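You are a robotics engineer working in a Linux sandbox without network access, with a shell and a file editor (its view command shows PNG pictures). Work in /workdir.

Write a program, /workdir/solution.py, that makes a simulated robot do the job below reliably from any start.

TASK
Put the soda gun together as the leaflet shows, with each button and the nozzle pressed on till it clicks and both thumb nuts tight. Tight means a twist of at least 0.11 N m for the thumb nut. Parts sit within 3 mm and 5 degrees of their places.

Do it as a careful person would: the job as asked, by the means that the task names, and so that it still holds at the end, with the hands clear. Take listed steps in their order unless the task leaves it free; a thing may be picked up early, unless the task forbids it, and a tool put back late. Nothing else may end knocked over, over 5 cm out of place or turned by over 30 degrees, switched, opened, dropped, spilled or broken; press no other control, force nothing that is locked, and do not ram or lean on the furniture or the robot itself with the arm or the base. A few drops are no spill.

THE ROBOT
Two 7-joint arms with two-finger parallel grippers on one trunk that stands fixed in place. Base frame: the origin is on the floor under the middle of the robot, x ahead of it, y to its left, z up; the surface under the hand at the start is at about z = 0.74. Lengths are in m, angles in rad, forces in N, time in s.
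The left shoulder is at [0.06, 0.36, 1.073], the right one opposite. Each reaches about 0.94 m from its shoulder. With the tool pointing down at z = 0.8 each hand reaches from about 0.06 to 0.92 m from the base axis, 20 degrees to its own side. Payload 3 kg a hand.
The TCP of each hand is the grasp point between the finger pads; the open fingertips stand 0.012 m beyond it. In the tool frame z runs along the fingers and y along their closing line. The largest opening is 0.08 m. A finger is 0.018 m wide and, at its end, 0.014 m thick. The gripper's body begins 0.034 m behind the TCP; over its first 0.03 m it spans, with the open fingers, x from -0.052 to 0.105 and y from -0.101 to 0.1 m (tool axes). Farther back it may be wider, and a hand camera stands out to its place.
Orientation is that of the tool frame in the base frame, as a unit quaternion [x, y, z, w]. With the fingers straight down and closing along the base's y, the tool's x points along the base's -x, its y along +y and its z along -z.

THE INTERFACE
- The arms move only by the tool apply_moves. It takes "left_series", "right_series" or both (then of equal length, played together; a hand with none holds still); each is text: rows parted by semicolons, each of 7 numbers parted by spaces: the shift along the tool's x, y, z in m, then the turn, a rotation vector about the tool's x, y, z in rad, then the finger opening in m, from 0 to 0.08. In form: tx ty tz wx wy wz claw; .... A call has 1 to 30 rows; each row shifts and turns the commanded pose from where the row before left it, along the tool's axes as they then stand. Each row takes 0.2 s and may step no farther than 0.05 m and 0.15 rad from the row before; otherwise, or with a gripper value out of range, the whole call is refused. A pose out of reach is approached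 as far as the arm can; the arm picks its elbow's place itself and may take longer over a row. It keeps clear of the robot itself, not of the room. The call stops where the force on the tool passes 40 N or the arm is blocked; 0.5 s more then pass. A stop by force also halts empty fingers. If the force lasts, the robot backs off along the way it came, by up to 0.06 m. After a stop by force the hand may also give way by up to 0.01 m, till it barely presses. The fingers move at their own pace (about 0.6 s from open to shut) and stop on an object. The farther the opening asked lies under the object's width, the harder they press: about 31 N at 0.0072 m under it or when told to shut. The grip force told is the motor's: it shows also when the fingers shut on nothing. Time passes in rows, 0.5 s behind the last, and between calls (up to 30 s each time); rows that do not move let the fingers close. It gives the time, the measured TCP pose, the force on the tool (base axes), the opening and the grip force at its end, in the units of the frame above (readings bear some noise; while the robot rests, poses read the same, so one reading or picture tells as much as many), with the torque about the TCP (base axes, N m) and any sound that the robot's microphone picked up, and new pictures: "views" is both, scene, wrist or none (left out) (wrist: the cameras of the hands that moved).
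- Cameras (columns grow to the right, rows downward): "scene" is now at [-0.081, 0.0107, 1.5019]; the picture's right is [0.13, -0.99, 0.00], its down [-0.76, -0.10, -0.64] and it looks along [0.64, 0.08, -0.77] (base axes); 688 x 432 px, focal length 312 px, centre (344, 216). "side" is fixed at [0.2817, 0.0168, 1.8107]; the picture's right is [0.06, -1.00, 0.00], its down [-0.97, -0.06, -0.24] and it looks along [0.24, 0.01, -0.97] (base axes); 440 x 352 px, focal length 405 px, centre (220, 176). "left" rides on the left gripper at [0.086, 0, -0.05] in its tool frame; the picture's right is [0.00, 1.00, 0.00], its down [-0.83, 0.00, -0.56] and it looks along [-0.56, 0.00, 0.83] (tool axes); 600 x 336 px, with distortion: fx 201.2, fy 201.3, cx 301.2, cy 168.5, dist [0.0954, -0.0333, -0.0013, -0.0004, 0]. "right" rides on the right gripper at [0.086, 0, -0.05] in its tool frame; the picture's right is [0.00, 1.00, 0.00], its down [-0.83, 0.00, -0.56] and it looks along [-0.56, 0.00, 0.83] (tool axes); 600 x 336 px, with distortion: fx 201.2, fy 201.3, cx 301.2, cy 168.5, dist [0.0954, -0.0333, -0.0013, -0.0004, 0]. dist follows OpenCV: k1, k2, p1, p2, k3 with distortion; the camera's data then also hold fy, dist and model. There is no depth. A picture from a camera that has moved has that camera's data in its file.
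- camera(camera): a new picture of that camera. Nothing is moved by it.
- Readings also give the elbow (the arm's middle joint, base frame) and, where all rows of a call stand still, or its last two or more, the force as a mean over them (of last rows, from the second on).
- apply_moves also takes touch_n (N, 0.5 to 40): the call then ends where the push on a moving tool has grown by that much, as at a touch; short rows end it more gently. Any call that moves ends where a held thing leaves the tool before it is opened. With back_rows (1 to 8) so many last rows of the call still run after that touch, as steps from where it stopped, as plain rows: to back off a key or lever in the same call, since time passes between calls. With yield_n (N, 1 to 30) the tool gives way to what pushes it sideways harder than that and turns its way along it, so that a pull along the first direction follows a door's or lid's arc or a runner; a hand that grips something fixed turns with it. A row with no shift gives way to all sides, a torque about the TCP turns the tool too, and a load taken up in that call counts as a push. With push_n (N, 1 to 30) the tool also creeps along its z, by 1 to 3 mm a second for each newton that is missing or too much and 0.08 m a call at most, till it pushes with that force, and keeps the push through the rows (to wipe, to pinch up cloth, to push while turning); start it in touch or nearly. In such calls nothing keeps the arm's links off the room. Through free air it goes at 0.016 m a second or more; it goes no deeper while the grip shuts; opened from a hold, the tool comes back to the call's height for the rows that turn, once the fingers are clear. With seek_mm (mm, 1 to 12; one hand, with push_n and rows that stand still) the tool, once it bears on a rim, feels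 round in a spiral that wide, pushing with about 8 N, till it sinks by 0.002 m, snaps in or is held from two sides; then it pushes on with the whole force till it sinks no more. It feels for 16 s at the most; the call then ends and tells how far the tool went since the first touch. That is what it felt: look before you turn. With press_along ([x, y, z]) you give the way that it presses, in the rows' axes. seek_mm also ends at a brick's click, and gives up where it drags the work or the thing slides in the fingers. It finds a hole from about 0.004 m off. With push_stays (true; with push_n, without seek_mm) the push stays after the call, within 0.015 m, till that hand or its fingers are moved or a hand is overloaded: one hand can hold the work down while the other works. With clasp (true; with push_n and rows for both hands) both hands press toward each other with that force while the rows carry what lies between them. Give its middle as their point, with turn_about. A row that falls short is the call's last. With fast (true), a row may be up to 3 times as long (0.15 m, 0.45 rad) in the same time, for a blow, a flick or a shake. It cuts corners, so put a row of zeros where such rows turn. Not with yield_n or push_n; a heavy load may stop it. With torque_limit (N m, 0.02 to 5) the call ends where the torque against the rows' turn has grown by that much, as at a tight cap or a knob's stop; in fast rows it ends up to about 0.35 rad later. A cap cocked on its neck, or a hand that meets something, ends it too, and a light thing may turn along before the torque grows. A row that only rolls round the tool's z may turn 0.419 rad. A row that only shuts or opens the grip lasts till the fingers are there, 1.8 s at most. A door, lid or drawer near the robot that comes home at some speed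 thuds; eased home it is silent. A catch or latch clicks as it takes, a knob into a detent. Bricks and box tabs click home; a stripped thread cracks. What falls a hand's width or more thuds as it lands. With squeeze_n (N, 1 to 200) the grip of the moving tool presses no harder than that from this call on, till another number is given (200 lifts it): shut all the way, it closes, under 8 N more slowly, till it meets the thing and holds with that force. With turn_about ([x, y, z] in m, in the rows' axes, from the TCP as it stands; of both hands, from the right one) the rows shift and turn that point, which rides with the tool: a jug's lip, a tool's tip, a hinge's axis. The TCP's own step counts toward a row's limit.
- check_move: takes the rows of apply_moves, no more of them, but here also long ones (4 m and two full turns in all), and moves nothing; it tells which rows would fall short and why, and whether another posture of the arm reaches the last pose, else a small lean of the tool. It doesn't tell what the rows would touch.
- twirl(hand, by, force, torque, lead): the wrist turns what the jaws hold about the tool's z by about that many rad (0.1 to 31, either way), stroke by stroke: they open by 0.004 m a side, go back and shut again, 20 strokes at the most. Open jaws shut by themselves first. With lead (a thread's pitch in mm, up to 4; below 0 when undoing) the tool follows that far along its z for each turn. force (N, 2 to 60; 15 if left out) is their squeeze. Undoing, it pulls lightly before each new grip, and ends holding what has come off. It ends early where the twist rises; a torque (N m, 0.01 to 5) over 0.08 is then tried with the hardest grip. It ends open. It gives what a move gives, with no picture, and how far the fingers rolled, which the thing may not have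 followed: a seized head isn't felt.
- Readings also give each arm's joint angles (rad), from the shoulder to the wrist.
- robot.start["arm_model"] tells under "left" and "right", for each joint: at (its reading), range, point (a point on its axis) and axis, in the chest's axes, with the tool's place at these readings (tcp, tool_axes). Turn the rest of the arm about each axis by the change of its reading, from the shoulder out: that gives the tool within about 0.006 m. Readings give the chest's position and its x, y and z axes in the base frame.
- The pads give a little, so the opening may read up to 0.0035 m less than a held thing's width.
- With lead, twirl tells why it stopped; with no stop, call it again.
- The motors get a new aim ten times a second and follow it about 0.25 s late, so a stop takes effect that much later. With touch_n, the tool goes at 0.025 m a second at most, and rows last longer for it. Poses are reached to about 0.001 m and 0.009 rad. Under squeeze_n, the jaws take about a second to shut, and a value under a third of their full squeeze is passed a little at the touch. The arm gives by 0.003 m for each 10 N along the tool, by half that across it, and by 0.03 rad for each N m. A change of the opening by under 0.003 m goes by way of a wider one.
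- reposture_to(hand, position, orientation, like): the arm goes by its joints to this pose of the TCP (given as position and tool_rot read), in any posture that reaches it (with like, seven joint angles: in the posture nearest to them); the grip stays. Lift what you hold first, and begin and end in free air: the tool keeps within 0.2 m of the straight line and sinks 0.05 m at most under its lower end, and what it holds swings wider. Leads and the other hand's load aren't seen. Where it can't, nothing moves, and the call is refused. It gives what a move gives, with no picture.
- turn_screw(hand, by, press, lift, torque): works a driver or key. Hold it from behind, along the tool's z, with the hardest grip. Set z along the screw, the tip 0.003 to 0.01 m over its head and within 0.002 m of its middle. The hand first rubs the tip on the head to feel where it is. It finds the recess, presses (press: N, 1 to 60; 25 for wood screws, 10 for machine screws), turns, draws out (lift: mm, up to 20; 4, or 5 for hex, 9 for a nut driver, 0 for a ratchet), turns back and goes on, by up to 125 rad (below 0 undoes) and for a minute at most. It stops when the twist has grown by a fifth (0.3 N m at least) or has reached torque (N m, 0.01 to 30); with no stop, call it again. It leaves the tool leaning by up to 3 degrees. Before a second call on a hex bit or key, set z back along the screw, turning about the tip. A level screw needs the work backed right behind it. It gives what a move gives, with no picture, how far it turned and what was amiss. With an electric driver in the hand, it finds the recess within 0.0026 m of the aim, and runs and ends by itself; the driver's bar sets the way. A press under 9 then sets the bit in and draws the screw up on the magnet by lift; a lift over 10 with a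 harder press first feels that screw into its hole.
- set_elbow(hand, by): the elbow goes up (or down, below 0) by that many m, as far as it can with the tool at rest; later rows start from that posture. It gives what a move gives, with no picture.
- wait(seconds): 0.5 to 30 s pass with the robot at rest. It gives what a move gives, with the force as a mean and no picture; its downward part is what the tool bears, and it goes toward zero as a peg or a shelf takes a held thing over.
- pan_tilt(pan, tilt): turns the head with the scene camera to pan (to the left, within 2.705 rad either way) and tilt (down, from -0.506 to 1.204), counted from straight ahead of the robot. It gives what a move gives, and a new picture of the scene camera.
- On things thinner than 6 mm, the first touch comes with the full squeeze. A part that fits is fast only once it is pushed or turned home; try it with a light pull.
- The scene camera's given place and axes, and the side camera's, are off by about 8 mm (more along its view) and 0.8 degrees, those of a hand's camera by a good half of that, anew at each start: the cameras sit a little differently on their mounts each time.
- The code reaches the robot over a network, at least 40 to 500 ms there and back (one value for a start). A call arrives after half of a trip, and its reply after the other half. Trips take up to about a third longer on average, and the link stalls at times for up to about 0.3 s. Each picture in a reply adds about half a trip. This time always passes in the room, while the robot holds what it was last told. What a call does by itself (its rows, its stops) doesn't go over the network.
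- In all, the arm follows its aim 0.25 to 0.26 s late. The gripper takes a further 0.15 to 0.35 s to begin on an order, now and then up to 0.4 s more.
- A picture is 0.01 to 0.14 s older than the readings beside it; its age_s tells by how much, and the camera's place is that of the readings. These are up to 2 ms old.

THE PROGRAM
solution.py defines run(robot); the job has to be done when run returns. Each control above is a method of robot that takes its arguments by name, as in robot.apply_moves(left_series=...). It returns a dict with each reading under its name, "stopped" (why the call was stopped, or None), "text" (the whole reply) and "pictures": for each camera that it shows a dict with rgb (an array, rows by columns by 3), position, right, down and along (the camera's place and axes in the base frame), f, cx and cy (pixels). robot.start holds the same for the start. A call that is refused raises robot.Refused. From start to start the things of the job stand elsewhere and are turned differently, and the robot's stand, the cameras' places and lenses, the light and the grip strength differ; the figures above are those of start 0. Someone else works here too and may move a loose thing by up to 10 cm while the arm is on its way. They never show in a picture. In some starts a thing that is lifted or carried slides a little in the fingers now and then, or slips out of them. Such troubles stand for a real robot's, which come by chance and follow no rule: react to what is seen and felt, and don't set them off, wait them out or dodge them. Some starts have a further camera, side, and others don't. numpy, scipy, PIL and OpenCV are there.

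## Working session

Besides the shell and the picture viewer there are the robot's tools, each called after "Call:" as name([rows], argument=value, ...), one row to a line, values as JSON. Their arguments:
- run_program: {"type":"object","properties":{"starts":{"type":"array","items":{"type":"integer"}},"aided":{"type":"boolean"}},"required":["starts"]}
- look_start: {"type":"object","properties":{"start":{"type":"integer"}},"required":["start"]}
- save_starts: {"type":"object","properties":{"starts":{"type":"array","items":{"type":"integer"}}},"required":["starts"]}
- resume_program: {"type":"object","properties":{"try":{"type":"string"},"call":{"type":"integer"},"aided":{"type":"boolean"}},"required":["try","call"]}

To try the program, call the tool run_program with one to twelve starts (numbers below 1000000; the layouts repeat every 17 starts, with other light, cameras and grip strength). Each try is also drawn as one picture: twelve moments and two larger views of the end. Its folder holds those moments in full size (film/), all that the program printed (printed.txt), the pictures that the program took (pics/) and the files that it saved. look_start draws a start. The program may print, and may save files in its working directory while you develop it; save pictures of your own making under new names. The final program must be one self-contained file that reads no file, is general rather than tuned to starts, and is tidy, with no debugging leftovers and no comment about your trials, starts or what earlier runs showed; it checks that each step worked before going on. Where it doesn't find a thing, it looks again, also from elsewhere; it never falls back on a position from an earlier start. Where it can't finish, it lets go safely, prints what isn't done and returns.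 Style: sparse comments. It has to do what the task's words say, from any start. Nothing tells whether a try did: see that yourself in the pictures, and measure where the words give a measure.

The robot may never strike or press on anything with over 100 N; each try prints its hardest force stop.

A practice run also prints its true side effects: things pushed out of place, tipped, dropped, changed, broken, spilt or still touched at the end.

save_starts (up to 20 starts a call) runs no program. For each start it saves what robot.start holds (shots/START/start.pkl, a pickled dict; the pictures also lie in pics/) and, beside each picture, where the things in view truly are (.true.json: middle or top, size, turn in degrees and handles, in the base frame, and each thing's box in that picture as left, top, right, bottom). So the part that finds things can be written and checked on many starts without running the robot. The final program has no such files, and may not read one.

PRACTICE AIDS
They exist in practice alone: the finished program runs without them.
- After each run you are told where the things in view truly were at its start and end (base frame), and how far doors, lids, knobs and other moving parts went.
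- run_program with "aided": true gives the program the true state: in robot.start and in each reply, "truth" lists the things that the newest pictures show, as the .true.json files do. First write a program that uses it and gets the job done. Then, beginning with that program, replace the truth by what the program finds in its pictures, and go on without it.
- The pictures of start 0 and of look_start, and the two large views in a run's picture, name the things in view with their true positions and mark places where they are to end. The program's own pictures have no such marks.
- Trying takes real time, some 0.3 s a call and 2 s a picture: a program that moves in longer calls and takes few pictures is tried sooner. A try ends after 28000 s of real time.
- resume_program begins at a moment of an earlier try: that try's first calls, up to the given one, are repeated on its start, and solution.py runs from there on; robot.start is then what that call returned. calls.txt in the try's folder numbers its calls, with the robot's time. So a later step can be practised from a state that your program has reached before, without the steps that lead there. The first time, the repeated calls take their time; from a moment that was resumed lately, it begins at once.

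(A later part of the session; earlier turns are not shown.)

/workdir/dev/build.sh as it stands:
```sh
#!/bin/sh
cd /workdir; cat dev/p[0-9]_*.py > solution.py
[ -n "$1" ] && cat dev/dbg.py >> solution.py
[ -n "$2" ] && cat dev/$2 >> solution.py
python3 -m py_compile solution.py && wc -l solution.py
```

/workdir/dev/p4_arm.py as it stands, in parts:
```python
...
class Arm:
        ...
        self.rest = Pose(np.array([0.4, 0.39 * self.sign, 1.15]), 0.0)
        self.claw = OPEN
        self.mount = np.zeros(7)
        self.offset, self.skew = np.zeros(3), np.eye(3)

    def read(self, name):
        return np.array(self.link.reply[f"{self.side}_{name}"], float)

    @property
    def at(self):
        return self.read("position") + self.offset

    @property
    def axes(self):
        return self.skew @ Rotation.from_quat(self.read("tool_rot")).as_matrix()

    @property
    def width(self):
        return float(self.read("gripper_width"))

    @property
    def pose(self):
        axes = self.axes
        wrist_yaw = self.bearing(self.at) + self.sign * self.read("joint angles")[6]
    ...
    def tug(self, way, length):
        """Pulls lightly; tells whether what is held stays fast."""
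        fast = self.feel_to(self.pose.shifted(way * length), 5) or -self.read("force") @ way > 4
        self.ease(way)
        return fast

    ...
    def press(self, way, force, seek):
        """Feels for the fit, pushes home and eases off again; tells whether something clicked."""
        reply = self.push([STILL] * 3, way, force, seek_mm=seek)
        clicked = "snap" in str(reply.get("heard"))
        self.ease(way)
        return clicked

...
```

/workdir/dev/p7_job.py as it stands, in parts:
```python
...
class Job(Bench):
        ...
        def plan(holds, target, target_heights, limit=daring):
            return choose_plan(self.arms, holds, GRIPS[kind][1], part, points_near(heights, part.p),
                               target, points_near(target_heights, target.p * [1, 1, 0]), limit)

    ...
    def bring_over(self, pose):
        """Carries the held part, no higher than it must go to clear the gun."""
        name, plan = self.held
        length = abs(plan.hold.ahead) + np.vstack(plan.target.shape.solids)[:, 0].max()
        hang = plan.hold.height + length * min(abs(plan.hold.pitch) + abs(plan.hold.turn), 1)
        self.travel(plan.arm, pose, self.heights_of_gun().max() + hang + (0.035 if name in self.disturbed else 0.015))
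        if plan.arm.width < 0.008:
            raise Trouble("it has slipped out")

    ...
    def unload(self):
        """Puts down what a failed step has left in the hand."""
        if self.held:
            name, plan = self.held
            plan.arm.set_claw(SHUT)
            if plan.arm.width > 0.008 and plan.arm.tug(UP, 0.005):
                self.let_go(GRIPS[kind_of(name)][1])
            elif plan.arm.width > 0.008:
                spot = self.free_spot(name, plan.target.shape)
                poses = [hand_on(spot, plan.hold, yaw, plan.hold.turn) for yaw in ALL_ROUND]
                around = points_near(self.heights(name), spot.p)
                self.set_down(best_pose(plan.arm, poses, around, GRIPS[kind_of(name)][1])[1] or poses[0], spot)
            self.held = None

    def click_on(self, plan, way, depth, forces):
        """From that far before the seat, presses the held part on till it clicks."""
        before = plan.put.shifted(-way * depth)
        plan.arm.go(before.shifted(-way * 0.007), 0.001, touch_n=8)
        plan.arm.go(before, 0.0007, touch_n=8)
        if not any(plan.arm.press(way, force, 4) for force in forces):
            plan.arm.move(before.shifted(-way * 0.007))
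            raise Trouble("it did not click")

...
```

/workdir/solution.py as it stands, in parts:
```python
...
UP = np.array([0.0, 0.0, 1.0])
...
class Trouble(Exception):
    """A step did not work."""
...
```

```bash
cd /workdir && python3 - <<'E'
p='dev/p7_job.py'; s=open(p).read()
old='''        if not any(plan.arm.press(way, force, 4) for force in forces):
'''
new='''        if not any(plan.arm.holding and plan.arm.press(way, force, 4) for force in forces):
'''
assert old in s; s=s.replace(old,new)
for old,new in (('        if plan.arm.width < 0.008:\n            raise Trouble("it has slipped out")','        if not plan.arm.holding:\n            raise Trouble("it has slipped out")'),
                ('            if plan.arm.width > 0.008 and plan.arm.tug(UP, 0.005):','            if plan.arm.holding and plan.arm.tug(UP, 0.005):'),
                ('            elif plan.arm.width > 0.008:','            elif plan.arm.holding:')):
    assert old in s; s=s.replace(old,new)
open(p,'w').write(s)
p='dev/p4_arm.py'; s=open(p).read()
old='''    @property
    def pose(self):
'''
new='''    @property
    def holding(self):
        """Whether something keeps the shut fingers apart."""
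        return self.width > 0.008

    @property
    def pose(self):
'''
assert old in s; s=s.replace(old,new); open(p,'w').write(s)
E
sh dev/build.sh; awk 'length>120' solution.py; python3 -c "import ast;ast.parse(open('solution.py').read())"; diff dev/old/v35/solution.py solution.py; mkdir -p dev/old/v36 && cp dev/p[0-9]_*.py solution.py dev/old/v36/; grep -n -i -E "open\(|pickle|truth|start [0-9]|debug" solution.py
```

```text
1348 solution.py
598a599,603
>     def holding(self):
>         """Whether something keeps the shut fingers apart."""
>         return self.width > 0.008
> 
>     @property
1184c1189
<         if plan.arm.width < 0.008:
---
>         if not plan.arm.holding:
1225c1230
<             if plan.arm.width > 0.008 and plan.arm.tug(UP, 0.005):
---
>             if plan.arm.holding and plan.arm.tug(UP, 0.005):
1227c1232
<             elif plan.arm.width > 0.008:
---
>             elif plan.arm.holding:
1239c1244
<         if not any(plan.arm.press(way, force, 4) for force in forces):
---
>         if not any(plan.arm.holding and plan.arm.press(way, force, 4) for force in forces):
```

Call:
run_program(starts=[145,146,147,148,149,150,151,152,153,154])

```text
start 145: the program ran to its end; ended at 1022 s after 362 calls; force stops 0; side effects: none; picture: runs/038_start145/film.png
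truly, at the start (base frame, m): button plate middle [0.439, -0.29, 0.744], turned -123.0 degrees; red button middle [0.596, -0.006, 0.748], turned 113.0 degrees; green button middle [0.588, -0.09, 0.748], turned -98.0 degrees; blue button middle [0.785, -0.042, 0.748], turned 135.0 degrees; yellow button middle [0.616, 0.041, 0.748], turned 130.0 degrees; white button middle [0.664, -0.18, 0.748], turned -124.0 degrees; orange button middle [0.445, -0.049, 0.748], turned -73.0 degrees; thumb nut middle [0.708, -0.375, 0.75], turned -97.0 degrees; thumb nut middle [0.626, -0.136, 0.75], turned -159.0 degrees; nozzle middle [0.683, 0.111, 0.765], turned 177.0 degrees; nozzle rest middle [0.683, 0.102, 0.747], turned -85.0 degrees; yellow dasher middle [0.623, 0.343, 0.776], turned 90.0 degrees
truly, at the end (base frame, m): button plate middle [0.733, -0.129, 0.81], turned -90.0 degrees; red button middle [0.746, -0.104, 0.816], turned 120.0 degrees; green button middle [0.746, -0.13, 0.816], turned -60.0 degrees; blue button middle [0.746, -0.156, 0.816], turned -81.0 degrees; yellow button middle [0.72, -0.104, 0.816], turned 123.0 degrees; white button middle [0.72, -0.13, 0.816], turned -82.0 degrees; orange button middle [0.72, -0.156, 0.816], turned -82.0 degrees; thumb nut middle [0.733, -0.185, 0.825], turned 149.0 degrees; thumb nut middle [0.733, -0.075, 0.825], turned 158.0 degrees; nozzle middle [0.733, -0.035, 0.787], turned -8.0 degrees; red dasher middle [0.623, 0.401, 0.776], turned 90.0 degrees; yellow dasher middle [0.623, 0.343, 0.776], turned 90.0 degrees; purple dasher middle [0.623, 0.459, 0.776], turned 90.0 degrees
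The soda gun is assembled.

start 146: the program ran to its end; ended at 1002 s after 345 calls; force stops 0; side effects: none; picture: runs/038_start146/film.png
truly, at the start (base frame, m): button plate middle [0.398, -0.276, 0.744], turned 138.0 degrees; red button middle [0.549, 0.039, 0.748], turned 34.0 degrees; green button middle [0.457, 0.008, 0.748], turned -59.0 degrees; blue button middle [0.454, 0.1, 0.748], turned 81.0 degrees; yellow button middle [0.762, 0.125, 0.748], turned 130.0 degrees; white button middle [0.352, 0.21, 0.748], turned -21.0 degrees; orange button middle [0.592, 0.372, 0.748], turned 100.0 degrees; thumb nut middle [0.537, -0.151, 0.75], turned -38.0 degrees; thumb nut middle [0.563, 0.125, 0.75], turned 54.0 degrees; nozzle middle [0.667, 0.228, 0.765], turned 147.0 degrees; nozzle rest middle [0.663, 0.22, 0.747], turned -115.0 degrees; yellow dasher middle [0.523, 0.443, 0.776], turned 90.0 degrees; leaflet middle [0.811, -0.147, 0.873], turned -91.0 degrees; dust cap middle [0.608, 0.455, 0.75], turned 90.0 degrees; red dasher middle [0.523, 0.501, 0.776], turned 90.0 degrees; dust cap middle [0.668, 0.455, 0.75], turned 90.0 degrees
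truly, at the end (base frame, m): button plate middle [0.633, -0.03, 0.81], turned 90.0 degrees; red button middle [0.646, -0.004, 0.816], turned 39.0 degrees; green button middle [0.646, -0.03, 0.816], turned -73.0 degrees; blue button middle [0.646, -0.056, 0.816], turned 90.0 degrees; yellow button middle [0.62, -0.004, 0.816], turned 123.0 degrees; white button middle [0.62, -0.03, 0.816], turned -30.0 degrees; orange button middle [0.62, -0.056, 0.816], turned 56.0 degrees; thumb nut middle [0.633, -0.085, 0.825], turned -38.0 degrees; thumb nut middle [0.633, 0.025, 0.825], turned -23.0 degrees; nozzle middle [0.633, 0.065, 0.787], turned -37.0 degrees; yellow dasher middle [0.523, 0.443, 0.776], turned 90.0 degrees; red dasher middle [0.523, 0.501, 0.776], turned 90.0 degrees; purple dasher middle [0.523, 0.559, 0.776], turned 90.0 degrees; drying block middle [0.523, 0.53, 0.75], turned -90.0 degrees
The soda gun is assembled.

start 147: the program ran to its end; ended at 1109 s after 393 calls; force stops 0; side effects: none; picture: runs/038_start147/film.png
truly, at the start (base frame, m): button plate middle [0.57, -0.108, 0.744], turned -73.0 degrees; red button middle [0.676, 0.319, 0.748], turned -38.0 degrees; green button middle [0.756, 0.203, 0.748], turned 144.0 degrees; blue button middle [0.738, 0.261, 0.748], turned 78.0 degrees; yellow button middle [0.804, 0.298, 0.748], turned -141.0 degrees; white button middle [0.518, 0.224, 0.748], turned 136.0 degrees; orange button middle [0.498, 0.387, 0.748], turned 121.0 degrees; thumb nut middle [0.802, 0.103, 0.75], turned 130.0 degrees; thumb nut middle [0.67, -0.1, 0.75], turned 150.0 degrees; nozzle middle [0.737, 0.143, 0.765], turned 135.0 degrees; yellow dasher middle [0.623, 0.493, 0.776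], turned 90.0 degrees; nozzle rest middle [0.732, 0.136, 0.747], turned -127.0 degrees; red dasher middle [0.623, 0.551, 0.776], turned 90.0 degrees
truly, at the end (base frame, m): button plate middle [0.732, 0.021, 0.81], turned -90.0 degrees; red button middle [0.746, 0.046, 0.816], turned -62.0 degrees; green button middle [0.746, 0.02, 0.816], turned -179.0 degrees; blue button middle [0.746, -0.006, 0.816], turned 61.0 degrees; yellow button middle [0.72, 0.046, 0.816], turned -166.0 degrees; white button middle [0.72, 0.02, 0.816], turned 123.0 degrees; orange button middle [0.72, -0.006, 0.816], turned 43.0 degrees; thumb nut middle [0.733, 0.075, 0.825], turned 64.0 degrees; thumb nut middle [0.733, -0.035, 0.825], turned 128.0 degrees; nozzle middle [0.732, 0.116, 0.787], turned -28.0 degrees
orange: it has slipped out
The soda gun is assembled.

start 148: the program ran to its end; ended at 1554 s after 607 calls; force stops 0; side effects: none; picture: runs/038_start148/film.png
truly, at the start (base frame, m): button plate middle [0.475, -0.258, 0.744], turned 167.0 degrees; red button middle [0.586, -0.114, 0.748], turned -85.0 degrees; green button middle [0.585, -0.268, 0.748], turned 24.0 degrees; blue button middle [0.597, -0.157, 0.748], turned -100.0 degrees; yellow button middle [0.526, 0.135, 0.748], turned 134.0 degrees; white button middle [0.79, 0.063, 0.748], turned -151.0 degrees; orange button middle [0.582, 0.145, 0.748], turned -137.0 degrees; thumb nut middle [0.801, -0.107, 0.75], turned -53.0 degrees; thumb nut middle [0.671, -0.365, 0.75], turned 173.0 degrees; nozzle middle [0.583, 0.034, 0.765], turned -162.0 degrees; nozzle rest middle [0.587, 0.026, 0.747], turned -64.0 degrees; yellow dasher middle [0.573, 0.393, 0.776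], turned 90.0 degrees; dust cap middle [0.658, 0.405, 0.75], turned 90.0 degrees
truly, at the end (base frame, m): button plate middle [0.682, -0.08, 0.81], turned -90.0 degrees; red button middle [0.696, -0.054, 0.816], turned -156.0 degrees; green button middle [0.696, -0.08, 0.816], turned 59.0 degrees; blue button middle [0.696, -0.106, 0.816], turned -42.0 degrees; yellow button middle [0.67, -0.054, 0.816], turned 118.0 degrees; white button middle [0.67, -0.08, 0.816], turned 179.0 degrees; orange button middle [0.67, -0.106, 0.816], turned -144.0 degrees; thumb nut middle [0.683, -0.025, 0.825], turned 91.0 degrees; thumb nut middle [0.683, -0.135, 0.825], turned 120.0 degrees; nozzle middle [0.683, 0.015, 0.787], turned 4.0 degrees; yellow dasher middle [0.573, 0.393, 0.776], turned 90.0 degrees; red dasher middle [0.573, 0.451, 0.776], turned 90.0 degrees; purple dasher middle [0.573, 0.509, 0.776], turned 90.0 degrees; drying block middle [0.573, 0.48, 0.75], turned -90.0 degrees
red: the right arm was stopped: stopped in row 1 (right hand): the held thing left the tool; the commanded pose is now the measured one
red: the right arm was stopped: stopped in row 5 (right hand): the held thing left the tool; the commanded pose is now the measured one
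front nut: the right arm was stopped: stopped in row 1 (right hand): the held thing left the tool; the commanded pose is now the measured one
nozzle: it has slipped out
nozzle: the left arm was stopped: stopped in row 29 (left hand): the held thing left the tool; the commanded pose is now the measured one
The soda gun is assembled.

start 149: the program ran to its end; ended at 1394 s after 471 calls; force stops 0; side effects: none; picture: runs/038_start149/film.png
truly, at the start (base frame, m): button plate middle [0.515, -0.248, 0.744], turned -59.0 degrees; red button middle [0.41, 0.044, 0.748], turned -38.0 degrees; green button middle [0.506, 0.045, 0.748], turned 91.0 degrees; blue button middle [0.484, -0.067, 0.748], turned 30.0 degrees; yellow button middle [0.807, -0.035, 0.748], turned -18.0 degrees; white button middle [0.745, 0.053, 0.748], turned 123.0 degrees; orange button middle [0.799, -0.174, 0.748], turned 100.0 degrees; thumb nut middle [0.689, -0.078, 0.75], turned 139.0 degrees; thumb nut middle [0.658, 0.033, 0.75], turned 40.0 degrees; nozzle middle [0.765, 0.124, 0.765], turned -167.0 degrees; yellow dasher middle [0.623, 0.343, 0.776], turned 90.0 degrees; dust cap middle [0.708, 0.355, 0.75], turned 90.0 degrees; red dasher middle [0.623, 0.401, 0.776], turned 90.0 degrees; dust cap middle [0.768, 0.355, 0.75], turned 90.0 degrees; nozzle rest middle [0.768, 0.115, 0.747], turned -69.0 degrees; dust cap middle [0.708, 0.415, 0.75], turned 90.0 degrees
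truly, at the end (base frame, m): button plate middle [0.732, -0.13, 0.81], turned -90.0 degrees; red button middle [0.746, -0.104, 0.816], turned -63.0 degrees; green button middle [0.746, -0.13, 0.816], turned 77.0 degrees; blue button middle [0.746, -0.156, 0.816], turned 18.0 degrees; yellow button middle [0.72, -0.104, 0.816], turned -148.0 degrees; white button middle [0.72, -0.13, 0.816], turned 124.0 degrees; orange button middle [0.72, -0.156, 0.816], turned 156.0 degrees; thumb nut middle [0.733, -0.185, 0.825], turned 107.0 degrees; thumb nut middle [0.733, -0.075, 0.825], turned -60.0 degrees; nozzle middle [0.733, -0.035, 0.787], turned -161.0 degrees; red dasher middle [0.623, 0.401, 0.776], turned 90.0 degrees; yellow dasher middle [0.623, 0.343, 0.776], turned 90.0 degrees; purple dasher middle [0.623, 0.459, 0.776], turned 90.0 degrees
front nut: the right arm was stopped: stopped in row 5 (right hand): the held thing left the tool; the commanded pose is now the measured one
The soda gun is assembled.

start 150: the program ran to its end; ended at 1121 s after 414 calls; force stops 0; side effects: none; picture: runs/038_start150/film.png
truly, at the start (base frame, m): button plate middle [0.606, -0.288, 0.744], turned -63.0 degrees; red button middle [0.515, 0.113, 0.748], turned 118.0 degrees; green button middle [0.427, 0.372, 0.748], turned -78.0 degrees; blue button middle [0.545, -0.069, 0.748], turned 140.0 degrees; yellow button middle [0.598, 0.082, 0.748], turned -116.0 degrees; white button middle [0.581, -0.015, 0.748], turned -92.0 degrees; orange button middle [0.635, 0.187, 0.748], turned 169.0 degrees; thumb nut middle [0.464, 0.068, 0.75], turned -47.0 degrees; thumb nut middle [0.607, -0.071, 0.75], turned -123.0 degrees; nozzle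 middle [0.692, 0.289, 0.765], turned -161.0 degrees; nozzle rest middle [0.696, 0.281, 0.747], turned -63.0 degrees; yellow dasher middle [0.573, 0.493, 0.776], turned 90.0 degrees; dust cap middle [0.658, 0.505, 0.75], turned 90.0 degrees; red dasher middle [0.573, 0.551, 0.776], turned 90.0 degrees; leaflet middle [0.883, -0.007, 0.873], turned -96.0 degrees; dust cap middle [0.718, 0.505, 0.75], turned 90.0 degrees
truly, at the end (base frame, m): button plate middle [0.682, 0.021, 0.81], turned 90.0 degrees; red button middle [0.696, 0.046, 0.816], turned 78.0 degrees; green button middle [0.696, 0.02, 0.816], turned -102.0 degrees; blue button middle [0.696, -0.006, 0.816], turned 150.0 degrees; yellow button middle [0.67, 0.046, 0.816], turned -108.0 degrees; white button middle [0.67, 0.02, 0.816], turned -120.0 degrees; orange button middle [0.67, -0.006, 0.816], turned -162.0 degrees; thumb nut middle [0.683, 0.075, 0.825], turned -53.0 degrees; thumb nut middle [0.683, -0.035, 0.825], turned -101.0 degrees; nozzle middle [0.683, 0.115, 0.787], turned 12.0 degrees; yellow dasher middle [0.573, 0.493, 0.776], turned 90.0 degrees; red dasher middle [0.573, 0.551, 0.776], turned 90.0 degrees
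plate: the right arm was stopped: stopped in row 9 (right hand): the held thing left the tool; the commanded pose is now the measured one
The soda gun is assembled.

start 151: the program ran to its end; ended at 1282 s after 464 calls; force stops 0; side effects: none; picture: runs/038_start151/film.png
truly, at the start (base frame, m): button plate middle [0.511, -0.339, 0.744], turned -77.0 degrees; red button middle [0.497, 0.05, 0.748], turned 83.0 degrees; green button middle [0.572, -0.099, 0.748], turned 62.0 degrees; blue button middle [0.723, 0.092, 0.748], turned -64.0 degrees; yellow button middle [0.604, -0.195, 0.748], turned -115.0 degrees; white button middle [0.527, 0.201, 0.748], turned -90.0 degrees; orange button middle [0.757, 0.248, 0.748], turned -2.0 degrees; thumb nut middle [0.659, -0.311, 0.75], turned 165.0 degrees; thumb nut middle [0.513, -0.191, 0.75], turned -162.0 degrees; nozzle middle [0.584, 0.187, 0.765], turned -173.0 degrees; nozzle rest middle [0.586, 0.178, 0.747], turned -75.0 degrees; yellow dasher middle [0.573, 0.393, 0.776], turned 90.0 degrees
truly, at the end (base frame, m): button plate middle [0.682, -0.079, 0.81], turned -90.0 degrees; red button middle [0.696, -0.054, 0.816], turned 126.0 degrees; green button middle [0.696, -0.08, 0.816], turned 77.0 degrees; blue button middle [0.696, -0.106, 0.816], turned -45.0 degrees; yellow button middle [0.67, -0.054, 0.816], turned 149.0 degrees; white button middle [0.67, -0.08, 0.816], turned -114.0 degrees; orange button middle [0.67, -0.106, 0.816], turned -16.0 degrees; thumb nut middle [0.683, -0.135, 0.825], turned 85.0 degrees; thumb nut middle [0.683, -0.025, 0.825], turned 158.0 degrees; nozzle middle [0.684, 0.016, 0.787], turned 21.0 degrees; yellow dasher middle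 [0.573, 0.393, 0.776], turned 90.0 degrees; red dasher middle [0.573, 0.451, 0.776], turned 90.0 degrees; purple dasher middle [0.573, 0.509, 0.776], turned 90.0 degrees; drying block middle [0.573, 0.48, 0.75], turned -90.0 degrees
yellow: the right arm was stopped: stopped in row 11 (right hand): the held thing left the tool; the commanded pose is now the measured one
The soda gun is assembled.

start 152: the program ran to its end; ended at 996 s after 346 calls; force stops 0; side effects: none; picture: runs/038_start152/film.png
truly, at the start (base frame, m): button plate middle [0.486, -0.066, 0.744], turned 14.0 degrees; red button middle [0.787, 0.247, 0.748], turned -57.0 degrees; green button middle [0.62, -0.17, 0.748], turned -179.0 degrees; blue button middle [0.751, 0.053, 0.748], turned 62.0 degrees; yellow button middle [0.475, 0.048, 0.748], turned -96.0 degrees; white button middle [0.7, 0.275, 0.748], turned 102.0 degrees; orange button middle [0.77, -0.007, 0.748], turned -177.0 degrees; thumb nut middle [0.574, -0.166, 0.75], turned -44.0 degrees; thumb nut middle [0.614, 0.011, 0.75], turned 36.0 degrees; nozzle middle [0.657, 0.15, 0.765], turned -177.0 degrees; nozzle rest middle [0.658, 0.141, 0.747], turned -80.0 degrees; yellow dasher middle [0.573, 0.393, 0.776], turned 90.0 degrees; dust cap middle [0.658, 0.405, 0.75], turned 90.0 degrees; dust cap middle [0.718, 0.405, 0.75], turned 90.0 degrees; red dasher middle [0.573, 0.451, 0.776], turned 90.0 degrees; dust cap middle [0.658, 0.465, 0.75], turned 90.0 degrees
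truly, at the end (base frame, m): button plate middle [0.684, -0.079, 0.81], turned 90.0 degrees; red button middle [0.696, -0.054, 0.816], turned -80.0 degrees; green button middle [0.696, -0.08, 0.816], turned -165.0 degrees; blue button middle [0.696, -0.106, 0.816], turned 105.0 degrees; yellow button middle [0.67, -0.054, 0.816], turned -85.0 degrees; white button middle [0.67, -0.08, 0.816], turned 55.0 degrees; orange button middle [0.67, -0.106, 0.816], turned -116.0 degrees; thumb nut middle [0.683, -0.135, 0.825], turned -69.0 degrees; thumb nut middle [0.683, -0.025, 0.825], turned 10.0 degrees; nozzle middle [0.683, 0.015, 0.787], turned -133.0 degrees; yellow dasher middle [0.573, 0.393, 0.776], turned 90.0 degrees; red dasher middle [0.573, 0.451, 0.776], turned 90.0 degrees; purple dasher middle [0.573, 0.509, 0.776], turned 90.0 degrees; drying block middle [0.573, 0.48, 0.75], turned -90.0 degrees
The soda gun is assembled.

start 153: the program ran to its end; ended at 995 s after 367 calls; force stops 0; side effects: none; picture: runs/038_start153/film.png
truly, at the start (base frame, m): button plate middle [0.462, -0.129, 0.744], turned 44.0 degrees; red button middle [0.605, 0.223, 0.748], turned -165.0 degrees; green button middle [0.584, 0.318, 0.748], turned -169.0 degrees; blue button middle [0.399, 0.192, 0.748], turned -44.0 degrees; yellow button middle [0.61, 0.161, 0.748], turned 143.0 degrees; white button middle [0.568, -0.019, 0.748], turned -17.0 degrees; orange button middle [0.761, 0.128, 0.748], turned 58.0 degrees; thumb nut middle [0.504, 0.139, 0.75], turned 176.0 degrees; thumb nut middle [0.598, -0.077, 0.75], turned 75.0 degrees; nozzle middle [0.683, 0.234, 0.765], turned -167.0 degrees; leaflet middle [0.932, -0.13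, 0.873], turned -86.0 degrees; yellow dasher middle [0.573, 0.493, 0.776], turned 90.0 degrees; red dasher middle [0.573, 0.551, 0.776], turned 90.0 degrees; nozzle rest middle [0.686, 0.225, 0.747], turned -70.0 degrees; dust cap middle [0.658, 0.505, 0.75], turned 90.0 degrees; dust cap middle [0.718, 0.505, 0.75], turned 90.0 degrees
truly, at the end (base frame, m): button plate middle [0.682, 0.019, 0.81], turned 90.0 degrees; red button middle [0.696, 0.046, 0.816], turned -179.0 degrees; green button middle [0.696, 0.02, 0.816], turned 167.0 degrees; blue button middle [0.696, -0.006, 0.816], turned -21.0 degrees; yellow button middle [0.67, 0.046, 0.816], turned 106.0 degrees; white button middle [0.67, 0.02, 0.816], turned -6.0 degrees; orange button middle [0.67, -0.006, 0.816], turned 17.0 degrees; thumb nut middle [0.683, 0.075, 0.825], turned 151.0 degrees; thumb nut middle [0.683, -0.035, 0.825], turned 40.0 degrees; nozzle middle [0.683, 0.115, 0.787], turned -168.0 degrees; yellow dasher middle [0.573, 0.493, 0.776], turned 90.0 degrees
The soda gun is assembled.

start 154: the program ran to its end; ended at 1731 s after 623 calls; force stops 0; side effects: none; picture: runs/038_start154/film.png
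truly, at the start (base frame, m): button plate middle [0.523, -0.072, 0.744], turned -104.0 degrees; red button middle [0.812, 0.089, 0.748], turned -119.0 degrees; green button middle [0.773, -0.012, 0.748], turned 149.0 degrees; blue button middle [0.743, 0.054, 0.748], turned -155.0 degrees; yellow button middle [0.642, -0.214, 0.748], turned 104.0 degrees; white button middle [0.627, 0.223, 0.748], turned -12.0 degrees; orange button middle [0.834, 0.174, 0.748], turned -106.0 degrees; thumb nut middle [0.699, -0.001, 0.75], turned 116.0 degrees; thumb nut middle [0.629, -0.16, 0.75], turned 161.0 degrees; nozzle middle [0.715, 0.156, 0.765], turned -168.0 degrees; nozzle rest middle [0.718, 0.148, 0.747], turned -70.0 degrees; yellow dasher middle [0.623, 0.343, 0.776], turned 90.0 degrees; red dasher middle [0.623, 0.401, 0.776], turned 90.0 degrees; dust cap middle [0.708, 0.355, 0.75], turned 90.0 degrees; dust cap middle [0.768, 0.355, 0.75], turned 90.0 degrees; drying block middle [0.623, 0.43, 0.75], turned -90.0 degrees
truly, at the end (base frame, m): button plate middle [0.733, -0.13, 0.81], turned -90.0 degrees; red button middle [0.746, -0.104, 0.816], turned -164.0 degrees; green button middle [0.746, -0.13, 0.816], turned -18.0 degrees; blue button middle [0.746, -0.156, 0.816], turned -157.0 degrees; yellow button middle [0.72, -0.104, 0.816], turned 159.0 degrees; white button middle [0.72, -0.13, 0.816], turned 6.0 degrees; orange button middle [0.72, -0.156, 0.816], turned -131.0 degrees; thumb nut middle [0.733, -0.075, 0.825], turned 38.0 degrees; thumb nut middle [0.733, -0.185, 0.825], turned 134.0 degrees; nozzle middle [0.733, -0.035, 0.787], turned -41.0 degrees; red dasher middle [0.623, 0.401, 0.776], turned 90.0 degrees; yellow dasher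 middle [0.623, 0.343, 0.776], turned 90.0 degrees; purple dasher middle [0.623, 0.459, 0.776], turned 90.0 degrees
red: the left arm was stopped: stopped in row 8 (left hand): the held thing left the tool; the commanded pose is now the measured one
green: the left arm was stopped: stopped in row 13 (left hand): the held thing left the tool; the commanded pose is now the measured one
white: the right arm was stopped: stopped in row 1 (right hand): the held thing left the tool; the commanded pose is now the measured one
nozzle: it did not click
The soda gun is assembled.
```

```bash
cd /workdir && cmp solution.py runs/038_start154/solution.py && echo "same as tested"; grep -n "#" solution.py | cut -c1-130; grep -n "print(" solution.py; cat runs/038_start1*/printed.txt | grep -c -E "left the tool|slipped"; python3 - <<'E'
import cv2,numpy as np
cv2.imwrite('/tmp/a.png',np.vstack([cv2.imread(f'runs/038_start{s}/film.png')[600:] for s in (148,154)]))
E
```

```text
same as tested
16:# The hand, in its tool frame.
55:# ---------------------------------------------------------------- pictures
60:# Hue, saturation, brightness against the wood, and chroma.
61:# A span fades in over its first two figures and out over its last two.
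98:        # Colours are measured against the table's wood, which takes out the light and the camera's cast.
151:# ---------------------------------------------------------------- shapes (sizes in mm)
174:# A shape is convex solids whose outline is seen, solids that only hide it, and the rims of holes.
175:# One that has fallen over also has its tilt, and the height of the place to grip.
187:# In the gun's frame u runs to the spigot and v to the left of that; seats are in the leaflet's order.
209:# Upside down, the plate looks the same but for its face being lower.
214:# The ways in which a part can lie, the right way first.
370:            # Orange can't be told from wood where the picture is burnt out.
387:# ---------------------------------------------------------------- finding things
397:# The height at which a part is looked for, and the yaws to try.
552:# ---------------------------------------------------------------- arms
735:        # A picture tells the pose more finely than the readings do.
741:# ---------------------------------------------------------------- choosing grips
743:# How a part is held: the TCP's place ahead of and over the part's foot, the hand's lean, its yaws against
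744:# the part's when taking and when putting, and how far it pitches in between.
750:# The width read on a part, and the opening on the way to it.
777:    # Over the gun a button is held aslant, between its neighbours.
895:# ---------------------------------------------------------------- the table
948:            # An elbow that has gone past straight comes back only by the joints.
959:            # A long turn is left to the last joint, or the elbow would swing out with it.
1072:# ---------------------------------------------------------------- the job
1075:THREAD = 33  # rad that a nut turns at the least
1077:# The highest cost of a plan, attempt by attempt: a lower one leads to another way.
1170:        # Fingers that lean sideways would wedge the part against the table if they squeezed hard.
1178:        # Drawn back along the fingers, a fallen part comes out from under an edge.
1266:        # Caught on a stud or a button, it would stand 9 mm higher or more.
1287:        # A slow turn with the hardest grip takes the twist safely past the mark.
1297:            # The hand sinks with the nut, and its fingertips would catch on the buttons.
1315:        # A plate that has left the hand may have fallen into its place.
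1341:    # Whatever ends the work, the hands let go and move clear.
1328:                    print(f"{name}: {trouble}")
1346:            print(f"Stopped: {trouble}")
1348:    print("Not done: " + ", ".join(left) if left else "The soda gun is assembled.")
12
```

View /tmp/a.png

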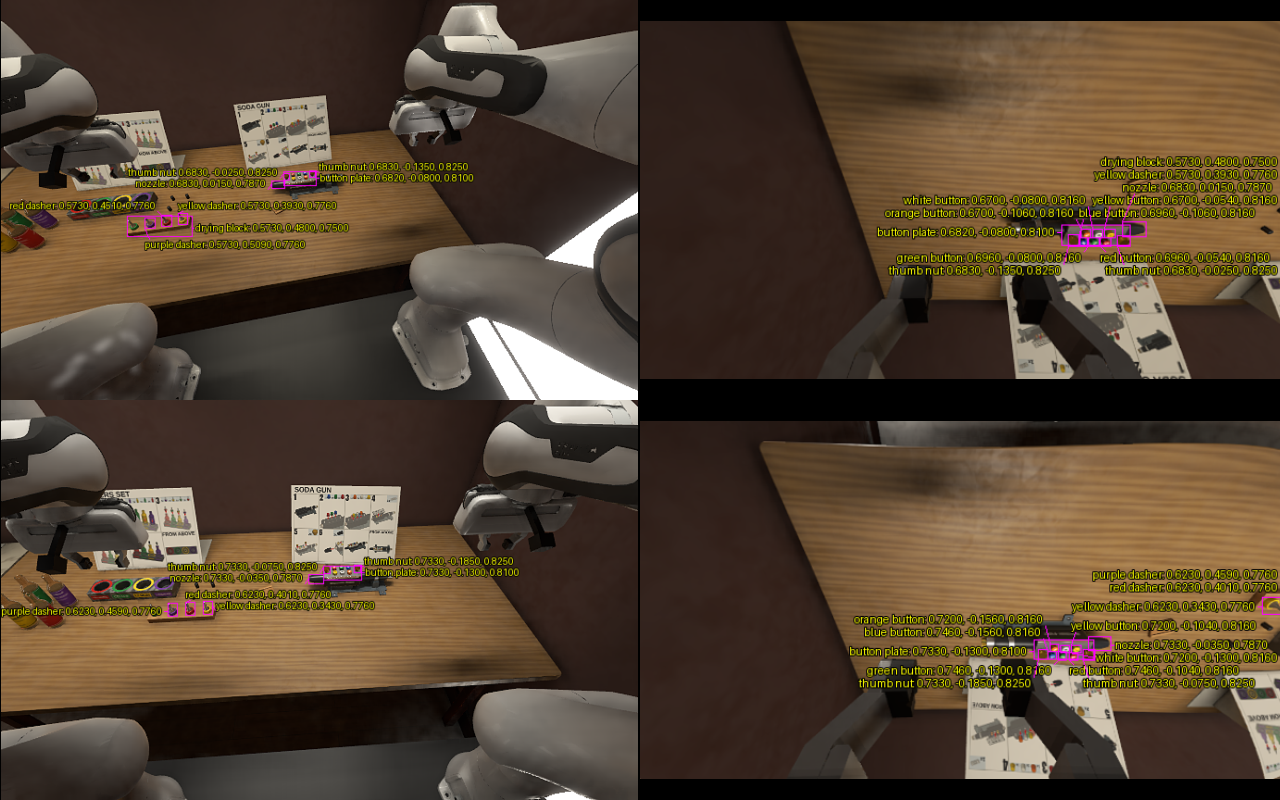

